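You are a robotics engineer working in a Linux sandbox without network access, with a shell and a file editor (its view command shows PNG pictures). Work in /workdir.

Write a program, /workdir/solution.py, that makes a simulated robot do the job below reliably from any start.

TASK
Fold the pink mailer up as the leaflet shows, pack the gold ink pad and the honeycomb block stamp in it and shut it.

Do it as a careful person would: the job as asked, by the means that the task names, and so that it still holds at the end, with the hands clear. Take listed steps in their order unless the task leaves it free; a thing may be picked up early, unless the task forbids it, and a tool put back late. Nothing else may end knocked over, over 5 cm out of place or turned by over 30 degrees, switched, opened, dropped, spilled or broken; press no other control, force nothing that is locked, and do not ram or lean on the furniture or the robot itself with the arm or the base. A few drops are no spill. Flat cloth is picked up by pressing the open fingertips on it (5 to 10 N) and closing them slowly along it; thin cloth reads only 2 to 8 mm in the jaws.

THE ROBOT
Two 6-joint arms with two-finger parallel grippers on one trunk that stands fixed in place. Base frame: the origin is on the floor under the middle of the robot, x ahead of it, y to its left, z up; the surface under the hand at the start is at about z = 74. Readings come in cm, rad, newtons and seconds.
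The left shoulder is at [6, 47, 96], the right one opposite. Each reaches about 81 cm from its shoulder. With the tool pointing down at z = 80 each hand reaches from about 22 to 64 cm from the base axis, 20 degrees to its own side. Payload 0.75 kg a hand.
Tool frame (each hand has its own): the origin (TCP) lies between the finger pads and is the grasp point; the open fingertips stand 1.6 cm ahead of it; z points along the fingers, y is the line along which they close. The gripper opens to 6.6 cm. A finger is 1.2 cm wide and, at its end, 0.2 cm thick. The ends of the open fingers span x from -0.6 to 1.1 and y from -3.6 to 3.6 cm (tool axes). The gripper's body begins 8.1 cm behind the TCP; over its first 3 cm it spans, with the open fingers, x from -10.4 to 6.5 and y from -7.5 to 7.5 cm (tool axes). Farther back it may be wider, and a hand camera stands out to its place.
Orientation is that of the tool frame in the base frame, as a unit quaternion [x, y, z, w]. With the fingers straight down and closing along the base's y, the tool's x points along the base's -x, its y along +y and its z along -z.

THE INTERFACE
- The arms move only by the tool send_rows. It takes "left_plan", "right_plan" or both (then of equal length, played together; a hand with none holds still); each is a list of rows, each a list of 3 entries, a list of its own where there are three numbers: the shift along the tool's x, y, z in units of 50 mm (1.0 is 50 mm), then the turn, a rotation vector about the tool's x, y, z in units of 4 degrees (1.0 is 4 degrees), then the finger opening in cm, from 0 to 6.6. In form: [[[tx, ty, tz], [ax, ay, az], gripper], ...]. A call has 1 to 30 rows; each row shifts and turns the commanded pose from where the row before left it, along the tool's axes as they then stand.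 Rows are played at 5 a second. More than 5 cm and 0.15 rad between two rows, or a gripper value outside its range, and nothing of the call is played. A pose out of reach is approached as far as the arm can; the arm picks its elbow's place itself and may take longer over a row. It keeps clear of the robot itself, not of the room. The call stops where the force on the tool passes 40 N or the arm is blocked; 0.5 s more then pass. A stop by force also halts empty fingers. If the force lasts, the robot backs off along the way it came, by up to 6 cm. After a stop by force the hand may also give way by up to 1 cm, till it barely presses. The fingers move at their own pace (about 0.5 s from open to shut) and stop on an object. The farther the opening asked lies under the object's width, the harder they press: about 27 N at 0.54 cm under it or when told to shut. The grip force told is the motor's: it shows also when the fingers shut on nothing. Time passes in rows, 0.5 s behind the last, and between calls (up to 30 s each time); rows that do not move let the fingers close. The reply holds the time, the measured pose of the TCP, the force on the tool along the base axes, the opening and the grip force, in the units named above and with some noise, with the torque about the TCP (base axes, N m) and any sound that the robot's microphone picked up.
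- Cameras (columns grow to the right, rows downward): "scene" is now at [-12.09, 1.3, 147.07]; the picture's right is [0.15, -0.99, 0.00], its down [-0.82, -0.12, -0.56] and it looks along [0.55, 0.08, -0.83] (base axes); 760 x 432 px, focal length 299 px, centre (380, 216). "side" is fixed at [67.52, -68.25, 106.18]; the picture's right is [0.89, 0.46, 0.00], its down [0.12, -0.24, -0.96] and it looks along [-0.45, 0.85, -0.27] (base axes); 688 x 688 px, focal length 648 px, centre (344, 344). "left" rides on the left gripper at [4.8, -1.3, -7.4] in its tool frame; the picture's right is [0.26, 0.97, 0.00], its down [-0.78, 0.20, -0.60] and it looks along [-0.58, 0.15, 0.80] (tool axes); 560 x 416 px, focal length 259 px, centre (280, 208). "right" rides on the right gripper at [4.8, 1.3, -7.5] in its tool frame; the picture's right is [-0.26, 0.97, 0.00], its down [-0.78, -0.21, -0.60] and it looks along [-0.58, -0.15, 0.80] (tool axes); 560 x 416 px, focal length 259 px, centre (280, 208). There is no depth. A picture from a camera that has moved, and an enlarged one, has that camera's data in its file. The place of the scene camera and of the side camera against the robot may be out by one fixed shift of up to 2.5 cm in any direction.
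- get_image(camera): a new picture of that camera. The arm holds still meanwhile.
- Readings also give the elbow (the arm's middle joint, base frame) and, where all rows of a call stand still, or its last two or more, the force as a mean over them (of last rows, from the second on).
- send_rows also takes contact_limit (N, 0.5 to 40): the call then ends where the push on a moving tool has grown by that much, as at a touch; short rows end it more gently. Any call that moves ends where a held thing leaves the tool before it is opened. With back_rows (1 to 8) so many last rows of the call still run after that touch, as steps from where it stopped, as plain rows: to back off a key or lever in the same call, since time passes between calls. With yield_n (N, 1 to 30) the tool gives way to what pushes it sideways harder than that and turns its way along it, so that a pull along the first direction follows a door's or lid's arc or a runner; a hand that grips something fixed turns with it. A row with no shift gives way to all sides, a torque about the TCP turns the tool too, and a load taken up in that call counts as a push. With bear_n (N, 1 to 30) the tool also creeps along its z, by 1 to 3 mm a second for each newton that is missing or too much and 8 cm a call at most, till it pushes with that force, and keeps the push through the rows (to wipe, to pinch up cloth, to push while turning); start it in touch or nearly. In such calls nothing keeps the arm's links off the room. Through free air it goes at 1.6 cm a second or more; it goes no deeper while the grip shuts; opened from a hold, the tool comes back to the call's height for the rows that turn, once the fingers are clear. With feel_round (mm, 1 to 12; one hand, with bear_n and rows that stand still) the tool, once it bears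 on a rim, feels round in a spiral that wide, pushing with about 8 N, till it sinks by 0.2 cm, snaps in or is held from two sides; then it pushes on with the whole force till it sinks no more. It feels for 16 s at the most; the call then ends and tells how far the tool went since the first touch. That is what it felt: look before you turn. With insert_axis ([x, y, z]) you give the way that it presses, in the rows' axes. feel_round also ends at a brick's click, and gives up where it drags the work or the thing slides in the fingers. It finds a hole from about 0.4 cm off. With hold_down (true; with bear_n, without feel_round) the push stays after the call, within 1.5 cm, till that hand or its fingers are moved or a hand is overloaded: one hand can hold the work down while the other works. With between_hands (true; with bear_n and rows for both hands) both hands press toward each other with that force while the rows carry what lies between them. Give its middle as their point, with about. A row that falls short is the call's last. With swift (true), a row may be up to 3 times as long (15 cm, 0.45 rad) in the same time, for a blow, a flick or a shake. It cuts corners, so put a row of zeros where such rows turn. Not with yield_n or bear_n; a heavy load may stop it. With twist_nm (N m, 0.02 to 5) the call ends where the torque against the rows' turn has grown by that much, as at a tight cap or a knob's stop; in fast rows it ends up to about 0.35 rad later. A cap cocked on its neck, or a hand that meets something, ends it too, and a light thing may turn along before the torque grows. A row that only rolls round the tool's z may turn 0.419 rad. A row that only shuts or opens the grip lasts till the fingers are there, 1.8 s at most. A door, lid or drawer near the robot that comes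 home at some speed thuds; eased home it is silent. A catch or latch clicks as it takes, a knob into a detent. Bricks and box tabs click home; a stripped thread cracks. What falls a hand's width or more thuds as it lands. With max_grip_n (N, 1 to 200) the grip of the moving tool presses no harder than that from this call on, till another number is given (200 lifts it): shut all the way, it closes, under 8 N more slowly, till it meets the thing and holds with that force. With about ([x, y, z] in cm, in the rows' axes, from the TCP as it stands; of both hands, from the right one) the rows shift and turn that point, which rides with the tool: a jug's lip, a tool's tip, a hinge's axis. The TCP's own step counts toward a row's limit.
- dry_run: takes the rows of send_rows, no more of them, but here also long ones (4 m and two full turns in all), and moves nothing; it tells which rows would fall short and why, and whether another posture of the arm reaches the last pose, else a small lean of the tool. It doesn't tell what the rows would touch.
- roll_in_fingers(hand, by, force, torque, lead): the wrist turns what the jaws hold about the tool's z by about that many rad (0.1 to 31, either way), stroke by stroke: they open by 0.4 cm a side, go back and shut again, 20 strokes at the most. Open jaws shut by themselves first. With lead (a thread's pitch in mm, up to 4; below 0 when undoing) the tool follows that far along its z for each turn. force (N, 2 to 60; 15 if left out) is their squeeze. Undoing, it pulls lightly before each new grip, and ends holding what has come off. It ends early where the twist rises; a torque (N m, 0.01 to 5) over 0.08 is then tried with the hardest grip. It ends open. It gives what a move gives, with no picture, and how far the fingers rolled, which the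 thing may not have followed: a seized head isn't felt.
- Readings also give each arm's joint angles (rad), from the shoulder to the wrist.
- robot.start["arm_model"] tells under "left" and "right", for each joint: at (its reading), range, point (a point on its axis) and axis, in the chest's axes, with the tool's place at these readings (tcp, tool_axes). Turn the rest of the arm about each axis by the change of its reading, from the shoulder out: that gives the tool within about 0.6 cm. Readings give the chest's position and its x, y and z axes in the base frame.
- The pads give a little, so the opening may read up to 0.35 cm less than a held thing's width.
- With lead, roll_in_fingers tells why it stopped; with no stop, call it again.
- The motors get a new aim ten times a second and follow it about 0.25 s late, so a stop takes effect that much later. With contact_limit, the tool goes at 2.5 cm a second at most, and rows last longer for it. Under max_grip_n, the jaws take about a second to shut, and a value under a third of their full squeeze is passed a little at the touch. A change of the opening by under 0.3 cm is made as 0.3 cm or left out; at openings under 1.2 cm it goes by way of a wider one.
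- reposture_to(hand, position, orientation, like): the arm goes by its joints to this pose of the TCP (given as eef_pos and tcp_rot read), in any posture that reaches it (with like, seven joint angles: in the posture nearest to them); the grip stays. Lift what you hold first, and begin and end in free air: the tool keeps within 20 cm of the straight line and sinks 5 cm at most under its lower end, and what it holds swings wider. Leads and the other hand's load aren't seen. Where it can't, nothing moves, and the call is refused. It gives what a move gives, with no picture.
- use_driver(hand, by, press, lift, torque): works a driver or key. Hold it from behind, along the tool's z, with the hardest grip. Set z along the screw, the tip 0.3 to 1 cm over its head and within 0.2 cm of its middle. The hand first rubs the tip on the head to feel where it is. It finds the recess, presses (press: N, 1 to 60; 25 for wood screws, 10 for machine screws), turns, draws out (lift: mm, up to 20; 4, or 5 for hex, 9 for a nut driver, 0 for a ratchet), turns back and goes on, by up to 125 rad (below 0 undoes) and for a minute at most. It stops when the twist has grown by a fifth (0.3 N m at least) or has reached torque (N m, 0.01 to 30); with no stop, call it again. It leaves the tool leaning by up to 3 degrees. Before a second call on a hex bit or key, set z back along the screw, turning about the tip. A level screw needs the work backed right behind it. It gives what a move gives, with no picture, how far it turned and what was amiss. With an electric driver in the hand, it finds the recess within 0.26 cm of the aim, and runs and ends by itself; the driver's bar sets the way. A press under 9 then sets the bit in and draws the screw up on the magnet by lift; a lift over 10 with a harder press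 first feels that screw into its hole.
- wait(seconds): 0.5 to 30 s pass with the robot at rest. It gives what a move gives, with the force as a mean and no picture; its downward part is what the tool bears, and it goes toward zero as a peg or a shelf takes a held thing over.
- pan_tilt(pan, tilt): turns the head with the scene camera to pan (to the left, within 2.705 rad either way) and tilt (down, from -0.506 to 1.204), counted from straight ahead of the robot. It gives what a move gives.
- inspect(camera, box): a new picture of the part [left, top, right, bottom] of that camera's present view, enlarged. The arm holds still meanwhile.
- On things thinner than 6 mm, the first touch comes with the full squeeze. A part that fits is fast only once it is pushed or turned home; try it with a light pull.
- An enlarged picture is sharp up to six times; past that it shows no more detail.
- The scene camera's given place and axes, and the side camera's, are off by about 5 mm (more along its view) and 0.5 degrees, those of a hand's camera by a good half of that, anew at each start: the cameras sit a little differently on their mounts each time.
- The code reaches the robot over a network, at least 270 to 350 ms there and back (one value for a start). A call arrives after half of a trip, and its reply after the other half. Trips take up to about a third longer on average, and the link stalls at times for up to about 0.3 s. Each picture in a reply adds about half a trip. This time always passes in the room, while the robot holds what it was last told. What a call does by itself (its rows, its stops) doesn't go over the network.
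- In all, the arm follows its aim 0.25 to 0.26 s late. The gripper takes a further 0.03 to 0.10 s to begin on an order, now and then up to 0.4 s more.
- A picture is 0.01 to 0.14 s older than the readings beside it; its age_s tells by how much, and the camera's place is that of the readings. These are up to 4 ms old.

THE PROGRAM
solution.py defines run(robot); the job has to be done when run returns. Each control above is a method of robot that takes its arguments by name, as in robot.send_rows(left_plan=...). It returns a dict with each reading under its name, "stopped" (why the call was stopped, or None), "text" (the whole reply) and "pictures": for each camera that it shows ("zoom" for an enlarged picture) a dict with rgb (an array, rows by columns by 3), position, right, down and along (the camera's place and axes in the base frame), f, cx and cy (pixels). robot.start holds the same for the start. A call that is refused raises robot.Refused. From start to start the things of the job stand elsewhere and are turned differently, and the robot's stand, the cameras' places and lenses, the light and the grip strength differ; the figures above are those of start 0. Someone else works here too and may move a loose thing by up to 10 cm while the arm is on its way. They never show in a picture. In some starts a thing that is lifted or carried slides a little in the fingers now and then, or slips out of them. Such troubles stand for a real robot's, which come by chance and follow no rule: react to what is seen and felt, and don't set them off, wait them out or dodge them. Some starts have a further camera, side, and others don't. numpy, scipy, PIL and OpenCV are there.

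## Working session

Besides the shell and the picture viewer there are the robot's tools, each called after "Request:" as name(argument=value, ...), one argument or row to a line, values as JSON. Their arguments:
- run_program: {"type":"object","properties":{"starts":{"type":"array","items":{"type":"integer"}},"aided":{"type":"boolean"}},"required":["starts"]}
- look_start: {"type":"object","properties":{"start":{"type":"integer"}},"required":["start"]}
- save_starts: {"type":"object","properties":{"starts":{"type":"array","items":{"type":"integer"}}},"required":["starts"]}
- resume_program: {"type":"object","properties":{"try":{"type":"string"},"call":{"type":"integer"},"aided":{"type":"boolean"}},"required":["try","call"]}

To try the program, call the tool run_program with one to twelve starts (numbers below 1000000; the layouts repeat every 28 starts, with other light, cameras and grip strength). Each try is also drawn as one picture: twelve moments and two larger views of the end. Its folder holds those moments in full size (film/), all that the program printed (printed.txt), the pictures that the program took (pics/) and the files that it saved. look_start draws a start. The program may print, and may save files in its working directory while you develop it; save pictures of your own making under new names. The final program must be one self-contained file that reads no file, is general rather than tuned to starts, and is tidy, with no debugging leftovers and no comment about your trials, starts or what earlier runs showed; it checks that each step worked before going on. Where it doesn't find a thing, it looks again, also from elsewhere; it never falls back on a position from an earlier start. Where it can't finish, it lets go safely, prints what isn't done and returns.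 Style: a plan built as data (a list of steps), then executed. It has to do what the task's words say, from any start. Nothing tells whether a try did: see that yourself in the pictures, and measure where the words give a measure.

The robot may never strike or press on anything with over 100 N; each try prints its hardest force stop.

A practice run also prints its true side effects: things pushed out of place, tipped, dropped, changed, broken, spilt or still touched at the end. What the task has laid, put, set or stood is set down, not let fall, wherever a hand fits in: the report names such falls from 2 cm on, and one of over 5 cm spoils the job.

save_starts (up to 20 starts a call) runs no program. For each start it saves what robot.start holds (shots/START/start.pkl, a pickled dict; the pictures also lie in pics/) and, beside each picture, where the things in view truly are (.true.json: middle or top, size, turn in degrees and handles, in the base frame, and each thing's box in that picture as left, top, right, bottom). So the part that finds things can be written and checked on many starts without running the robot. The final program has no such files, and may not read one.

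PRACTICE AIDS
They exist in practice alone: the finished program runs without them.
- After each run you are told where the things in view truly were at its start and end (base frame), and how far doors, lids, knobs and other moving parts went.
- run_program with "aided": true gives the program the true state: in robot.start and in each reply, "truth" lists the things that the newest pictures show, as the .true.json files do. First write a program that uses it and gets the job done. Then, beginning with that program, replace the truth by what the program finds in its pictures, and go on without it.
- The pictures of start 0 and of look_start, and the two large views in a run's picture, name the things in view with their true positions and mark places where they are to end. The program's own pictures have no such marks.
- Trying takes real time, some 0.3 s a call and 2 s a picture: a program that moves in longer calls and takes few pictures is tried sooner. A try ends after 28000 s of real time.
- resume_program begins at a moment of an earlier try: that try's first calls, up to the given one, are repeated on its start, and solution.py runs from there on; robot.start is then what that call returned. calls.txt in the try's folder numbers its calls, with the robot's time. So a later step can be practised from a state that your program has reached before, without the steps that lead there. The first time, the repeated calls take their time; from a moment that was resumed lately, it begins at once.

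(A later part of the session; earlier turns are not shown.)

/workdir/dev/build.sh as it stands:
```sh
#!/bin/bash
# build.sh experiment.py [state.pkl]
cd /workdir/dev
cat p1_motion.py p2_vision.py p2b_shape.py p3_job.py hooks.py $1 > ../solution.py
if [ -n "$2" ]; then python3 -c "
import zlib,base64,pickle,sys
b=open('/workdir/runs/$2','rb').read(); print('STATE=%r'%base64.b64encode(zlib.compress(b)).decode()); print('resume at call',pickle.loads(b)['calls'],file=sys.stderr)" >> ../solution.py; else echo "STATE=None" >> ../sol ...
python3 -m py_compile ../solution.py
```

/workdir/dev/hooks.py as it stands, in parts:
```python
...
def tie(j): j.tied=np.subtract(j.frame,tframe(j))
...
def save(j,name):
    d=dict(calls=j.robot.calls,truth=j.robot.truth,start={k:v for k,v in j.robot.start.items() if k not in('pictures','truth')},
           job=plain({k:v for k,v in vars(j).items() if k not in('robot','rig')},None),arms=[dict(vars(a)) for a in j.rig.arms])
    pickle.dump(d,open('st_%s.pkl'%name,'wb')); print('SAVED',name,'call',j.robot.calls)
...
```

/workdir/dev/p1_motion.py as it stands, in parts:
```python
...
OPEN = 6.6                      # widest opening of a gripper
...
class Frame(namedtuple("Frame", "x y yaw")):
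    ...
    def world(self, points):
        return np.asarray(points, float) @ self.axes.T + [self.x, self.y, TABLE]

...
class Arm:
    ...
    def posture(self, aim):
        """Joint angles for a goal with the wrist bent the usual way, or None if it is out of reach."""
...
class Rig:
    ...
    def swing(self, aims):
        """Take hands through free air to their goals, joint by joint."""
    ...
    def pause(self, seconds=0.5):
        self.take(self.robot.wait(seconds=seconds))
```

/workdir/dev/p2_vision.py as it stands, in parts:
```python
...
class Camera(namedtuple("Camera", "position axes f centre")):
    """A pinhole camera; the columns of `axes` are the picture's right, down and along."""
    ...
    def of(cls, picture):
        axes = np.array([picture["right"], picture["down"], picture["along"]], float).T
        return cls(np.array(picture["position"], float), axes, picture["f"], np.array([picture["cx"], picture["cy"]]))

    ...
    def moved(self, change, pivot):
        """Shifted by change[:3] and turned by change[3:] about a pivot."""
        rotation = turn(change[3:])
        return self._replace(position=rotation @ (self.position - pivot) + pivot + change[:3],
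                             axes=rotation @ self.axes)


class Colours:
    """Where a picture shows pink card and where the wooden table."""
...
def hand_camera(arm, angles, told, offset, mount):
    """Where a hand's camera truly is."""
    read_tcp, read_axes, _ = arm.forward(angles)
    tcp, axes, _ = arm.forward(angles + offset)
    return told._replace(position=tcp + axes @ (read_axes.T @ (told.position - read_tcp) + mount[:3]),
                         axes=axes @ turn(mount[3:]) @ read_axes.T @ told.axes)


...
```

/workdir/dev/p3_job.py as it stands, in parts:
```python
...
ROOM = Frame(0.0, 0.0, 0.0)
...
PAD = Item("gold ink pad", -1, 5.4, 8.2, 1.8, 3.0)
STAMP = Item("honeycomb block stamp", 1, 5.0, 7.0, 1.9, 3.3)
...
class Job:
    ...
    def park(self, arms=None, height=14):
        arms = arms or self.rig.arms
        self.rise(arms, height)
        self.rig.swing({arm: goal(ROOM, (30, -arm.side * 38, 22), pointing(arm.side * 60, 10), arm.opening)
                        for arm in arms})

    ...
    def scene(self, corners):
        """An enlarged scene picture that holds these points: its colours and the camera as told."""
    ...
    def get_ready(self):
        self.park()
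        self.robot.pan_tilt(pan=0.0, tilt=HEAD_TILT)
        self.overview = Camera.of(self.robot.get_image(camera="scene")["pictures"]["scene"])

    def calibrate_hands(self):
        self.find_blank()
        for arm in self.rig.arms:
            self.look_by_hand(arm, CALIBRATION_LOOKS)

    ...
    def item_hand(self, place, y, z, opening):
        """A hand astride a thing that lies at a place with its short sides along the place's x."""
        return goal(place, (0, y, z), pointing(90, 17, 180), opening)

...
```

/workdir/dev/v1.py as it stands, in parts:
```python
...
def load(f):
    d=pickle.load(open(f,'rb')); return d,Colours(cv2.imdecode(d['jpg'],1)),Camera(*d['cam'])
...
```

```bash
cd /workdir; python3 - <<'E'
from PIL import Image
import json
W=Image.new('RGB',(4*400,7*170))
for s in range(28):
    im=Image.open(f'shots/{s}/pics/000_scene.png').convert('RGB').crop((130,120,630,332)).resize((400,170))
    W.paste(im,((s%4)*400,(s//4)*170))
W.save('/tmp/all.png')
for s in range(28):
    d=json.load(open(f'shots/{s}/pics/000_scene.true.json'))
    print(s,[(t['name'][:14],t['centre'][:2],t.get('yaw')) for t in d['things'] if not t['name'].startswith('pink mailer ')])
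E
```

```text
0 [('pink mailer', [25.8, 13.6], -64.0), ('gold ink pad', [34.8, 40.5], 41.0), ('honeycomb bloc', [31.3, -25.3], 76.0), ('napkin', [58.0, 61.1], None)]
1 [('pink mailer', [29.4, 6.6], -91.0), ('gold ink pad', [40.6, 30.8], -169.0), ('honeycomb bloc', [33.1, -26.1], -55.0)]
2 [('pink mailer', [35.4, 0.7], -120.0), ('gold ink pad', [45.2, 31.0], -143.0), ('honeycomb bloc', [46.5, -35.9], 25.0)]
3 [('pink mailer', [29.5, 0.7], -120.0), ('gold ink pad', [39.5, 32.0], 152.0), ('honeycomb bloc', [36.8, -35.5], -96.0)]
4 [('pink mailer', [30.9, 6.7], -73.0), ('gold ink pad', [40.7, 38.8], 117.0), ('honeycomb bloc', [40.3, -26.8], -157.0)]
5 [('pink mailer', [29.3, 9.4], -123.0), ('gold ink pad', [36.3, 35.9], -114.0), ('honeycomb bloc', [39.4, -25.8], -63.0)]
6 [('pink mailer', [31.4, -5.1], -81.0), ('gold ink pad', [39.5, 25.4], -138.0), ('honeycomb bloc', [42.8, -33.5], 7.0)]
7 [('pink mailer', [27.9, -4.4], -123.0), ('gold ink pad', [36.9, 23.7], 60.0), ('honeycomb bloc', [39.4, -34.2], 84.0)]
8 [('pink mailer', [26.8, -3.7], -67.0), ('gold ink pad', [40.4, 28.7], 137.0), ('honeycomb bloc', [32.3, -35.8], -11.0)]
9 [('pink mailer', [30.3, -0.1], -120.0), ('gold ink pad', [33.9, 33.2], -147.0), ('honeycomb bloc', [32.2, -32.3], 75.0)]
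10 [('pink mailer', [35.1, -3.3], -119.0), ('gold ink pad', [41.6, 27.4], -137.0), ('honeycomb bloc', [39.9, -32.1], -126.0)]
11 [('pink mailer', [29.7, -2.7], -114.0), ('gold ink pad', [31.2, 27.6], 21.0), ('honeycomb bloc', [33.3, -31.7], 62.0)]
12 [('pink mailer', [29.6, -13.9], -97.0), ('gold ink pad', [37.4, 27.8], -120.0), ('honeycomb bloc', [35.0, -39.7], 128.0)]
13 [('pink mailer', [27.8, -10.3], -111.0), ('gold ink pad', [39.0, 27.4], 149.0), ('honeycomb bloc', [36.1, -38.0], -132.0)]
14 [('pink mailer', [33.6, -3.1], -103.0), ('gold ink pad', [39.5, 29.9], 158.0), ('honeycomb bloc', [45.9, -37.0], 93.0)]
15 [('pink mailer', [25.2, 0.5], -110.0), ('gold ink pad', [34.7, 33.4], 26.0), ('honeycomb bloc', [32.4, -31.8], -141.0)]
16 [('pink mailer', [27.0, -15.3], -95.0), ('gold ink pad', [40.5, 29.0], -165.0), ('honeycomb bloc', [37.0, -38.1], -62.0)]
17 [('pink mailer', [35.4, 4.5], -58.0), ('gold ink pad', [52.6, 37.3], 97.0), ('honeycomb bloc', [49.9, -30.6], -128.0)]
18 [('pink mailer', [30.3, 3.8], -110.0), ('gold ink pad', [41.6, 42.5], -31.0), ('honeycomb bloc', [32.9, -24.7], -162.0)]
19 [('pink mailer', [30.8, 8.0], -105.0), ('gold ink pad', [47.1, 34.5], 77.0), ('honeycomb bloc', [37.5, -25.7], 162.0)]
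20 [('pink mailer', [28.2, 12.9], -125.0), ('gold ink pad', [39.7, 41.1], 39.0), ('honeycomb bloc', [31.2, -18.0], 4.0)]
21 [('pink mailer', [29.9, 4.0], -60.0), ('gold ink pad', [34.6, 35.7], 146.0), ('honeycomb bloc', [40.0, -22.8], -111.0)]
22 [('pink mailer', [33.8, -11.6], -104.0), ('gold ink pad', [37.1, 26.1], -11.0), ('honeycomb bloc', [45.4, -35.6], -175.0)]
23 [('pink mailer', [30.2, -8.0], -53.0), ('gold ink pad', [47.6, 22.6], -143.0), ('honeycomb bloc', [47.8, -33.8], -92.0)]
24 [('pink mailer', [31.8, 19.3], -112.0), ('gold ink pad', [36.3, 46.3], -81.0), ('honeycomb bloc', [42.9, -21.5], 142.0)]
25 [('pink mailer', [36.5, -8.2], -109.0), ('gold ink pad', [51.6, 23.6], -27.0), ('honeycomb bloc', [51.0, -37.2], 4.0)]
26 [('pink mailer', [36.3, 9.0], -75.0), ('gold ink pad', [50.1, 33.1], 103.0), ('honeycomb bloc', [41.5, -29.4], -62.0)]
27 [('pink mailer', [29.8, 3.5], -56.0), ('gold ink pad', [33.8, 34.5], 130.0), ('honeycomb bloc', [42.4, -25.8], -135.0)]
```

View /tmp/all.png

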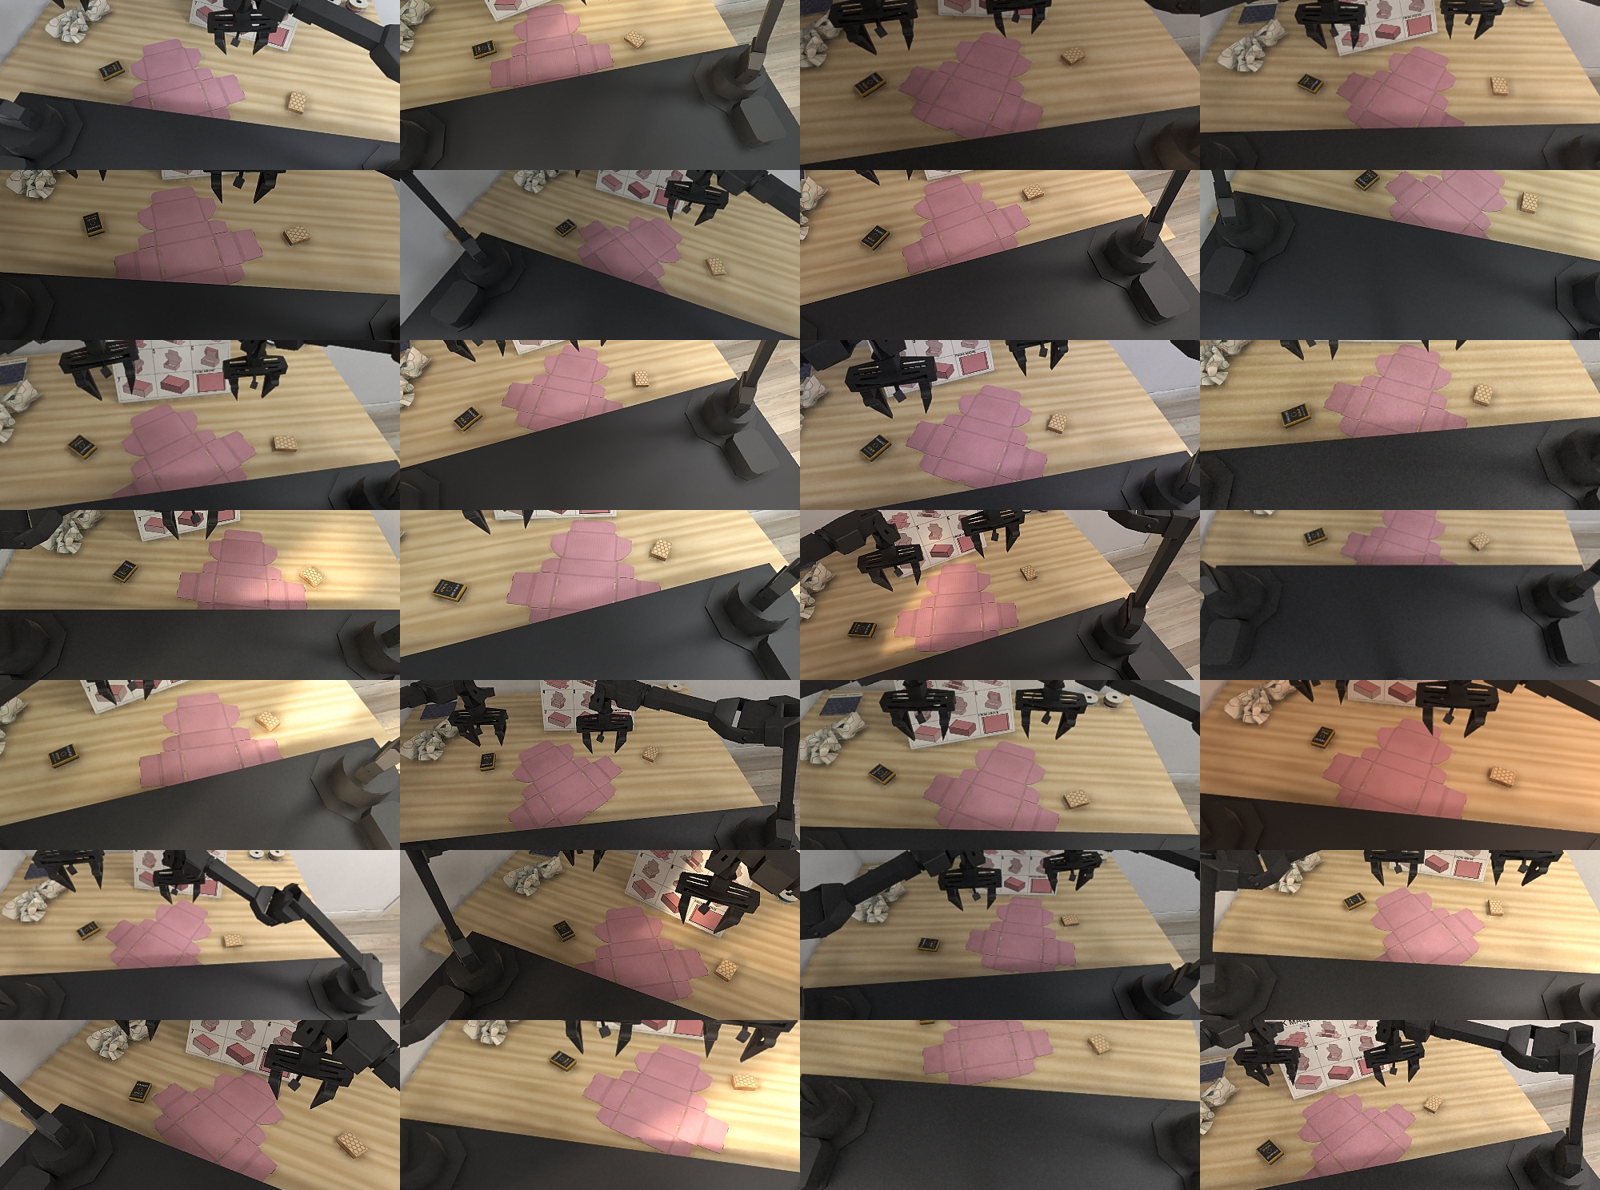

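```bash
cd /workdir/dev; cat > x12.py <<'E'
def keep(j,tag,col,cam,**k):
    pickle.dump(dict(tag=tag,jpg=cv2.imencode('.png',col.rgb)[1],cam=tuple(cam),items={i.name:j.robot.truth[i.name] for i in (PAD,STAMP)},tied=j.tied,**k),open('it_%03d_%s.pkl'%(j.robot.calls,tag),'wb'))
def experiment(j):
    j.get_ready(); j.calibrate_hands(); tie(j); print('tied',j.tied,'rest',j.rest,len(j.views))
    for it in (PAD,STAMP):
        s=-it.side
        col,cam=j.scene(ROOM.world([(20,s*10,0),(20,s*55,0),(62,s*10,0),(62,s*55,0)])); keep(j,'wide%d'%it.side,col,cam.moved(j.scene_error,cam.position))
        p=j.find_item(it); print(p)
        col,cam=j.scene(p.world([(-9,-9,0),(9,9,0),(9,-9,0),(-9,9,0)])); keep(j,'near%d'%it.side,col,cam.moved(j.scene_error,cam.position))
        arm=j.rig.arm(it.side)
        for flip in (0,180,-180):
            q=p._replace(yaw=p.yaw+flip)
            if arm.posture(j.item_hand(q,0,10,OPEN)) is not None: break
        j.rig.swing({arm:j.item_hand(q,0,10,OPEN)}); j.rig.pause()
        pic=j.robot.get_image(camera=arm.name)['pictures'][arm.name]
        keep(j,'hand%d'%it.side,Colours(pic['rgb']),hand_camera(arm,arm.angles,Camera.of(pic),arm.offset,arm.mount)); print(flip,j.find_item(it))
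        j.park([arm])
E
./build.sh x12.py
```

```text
(no output)
```

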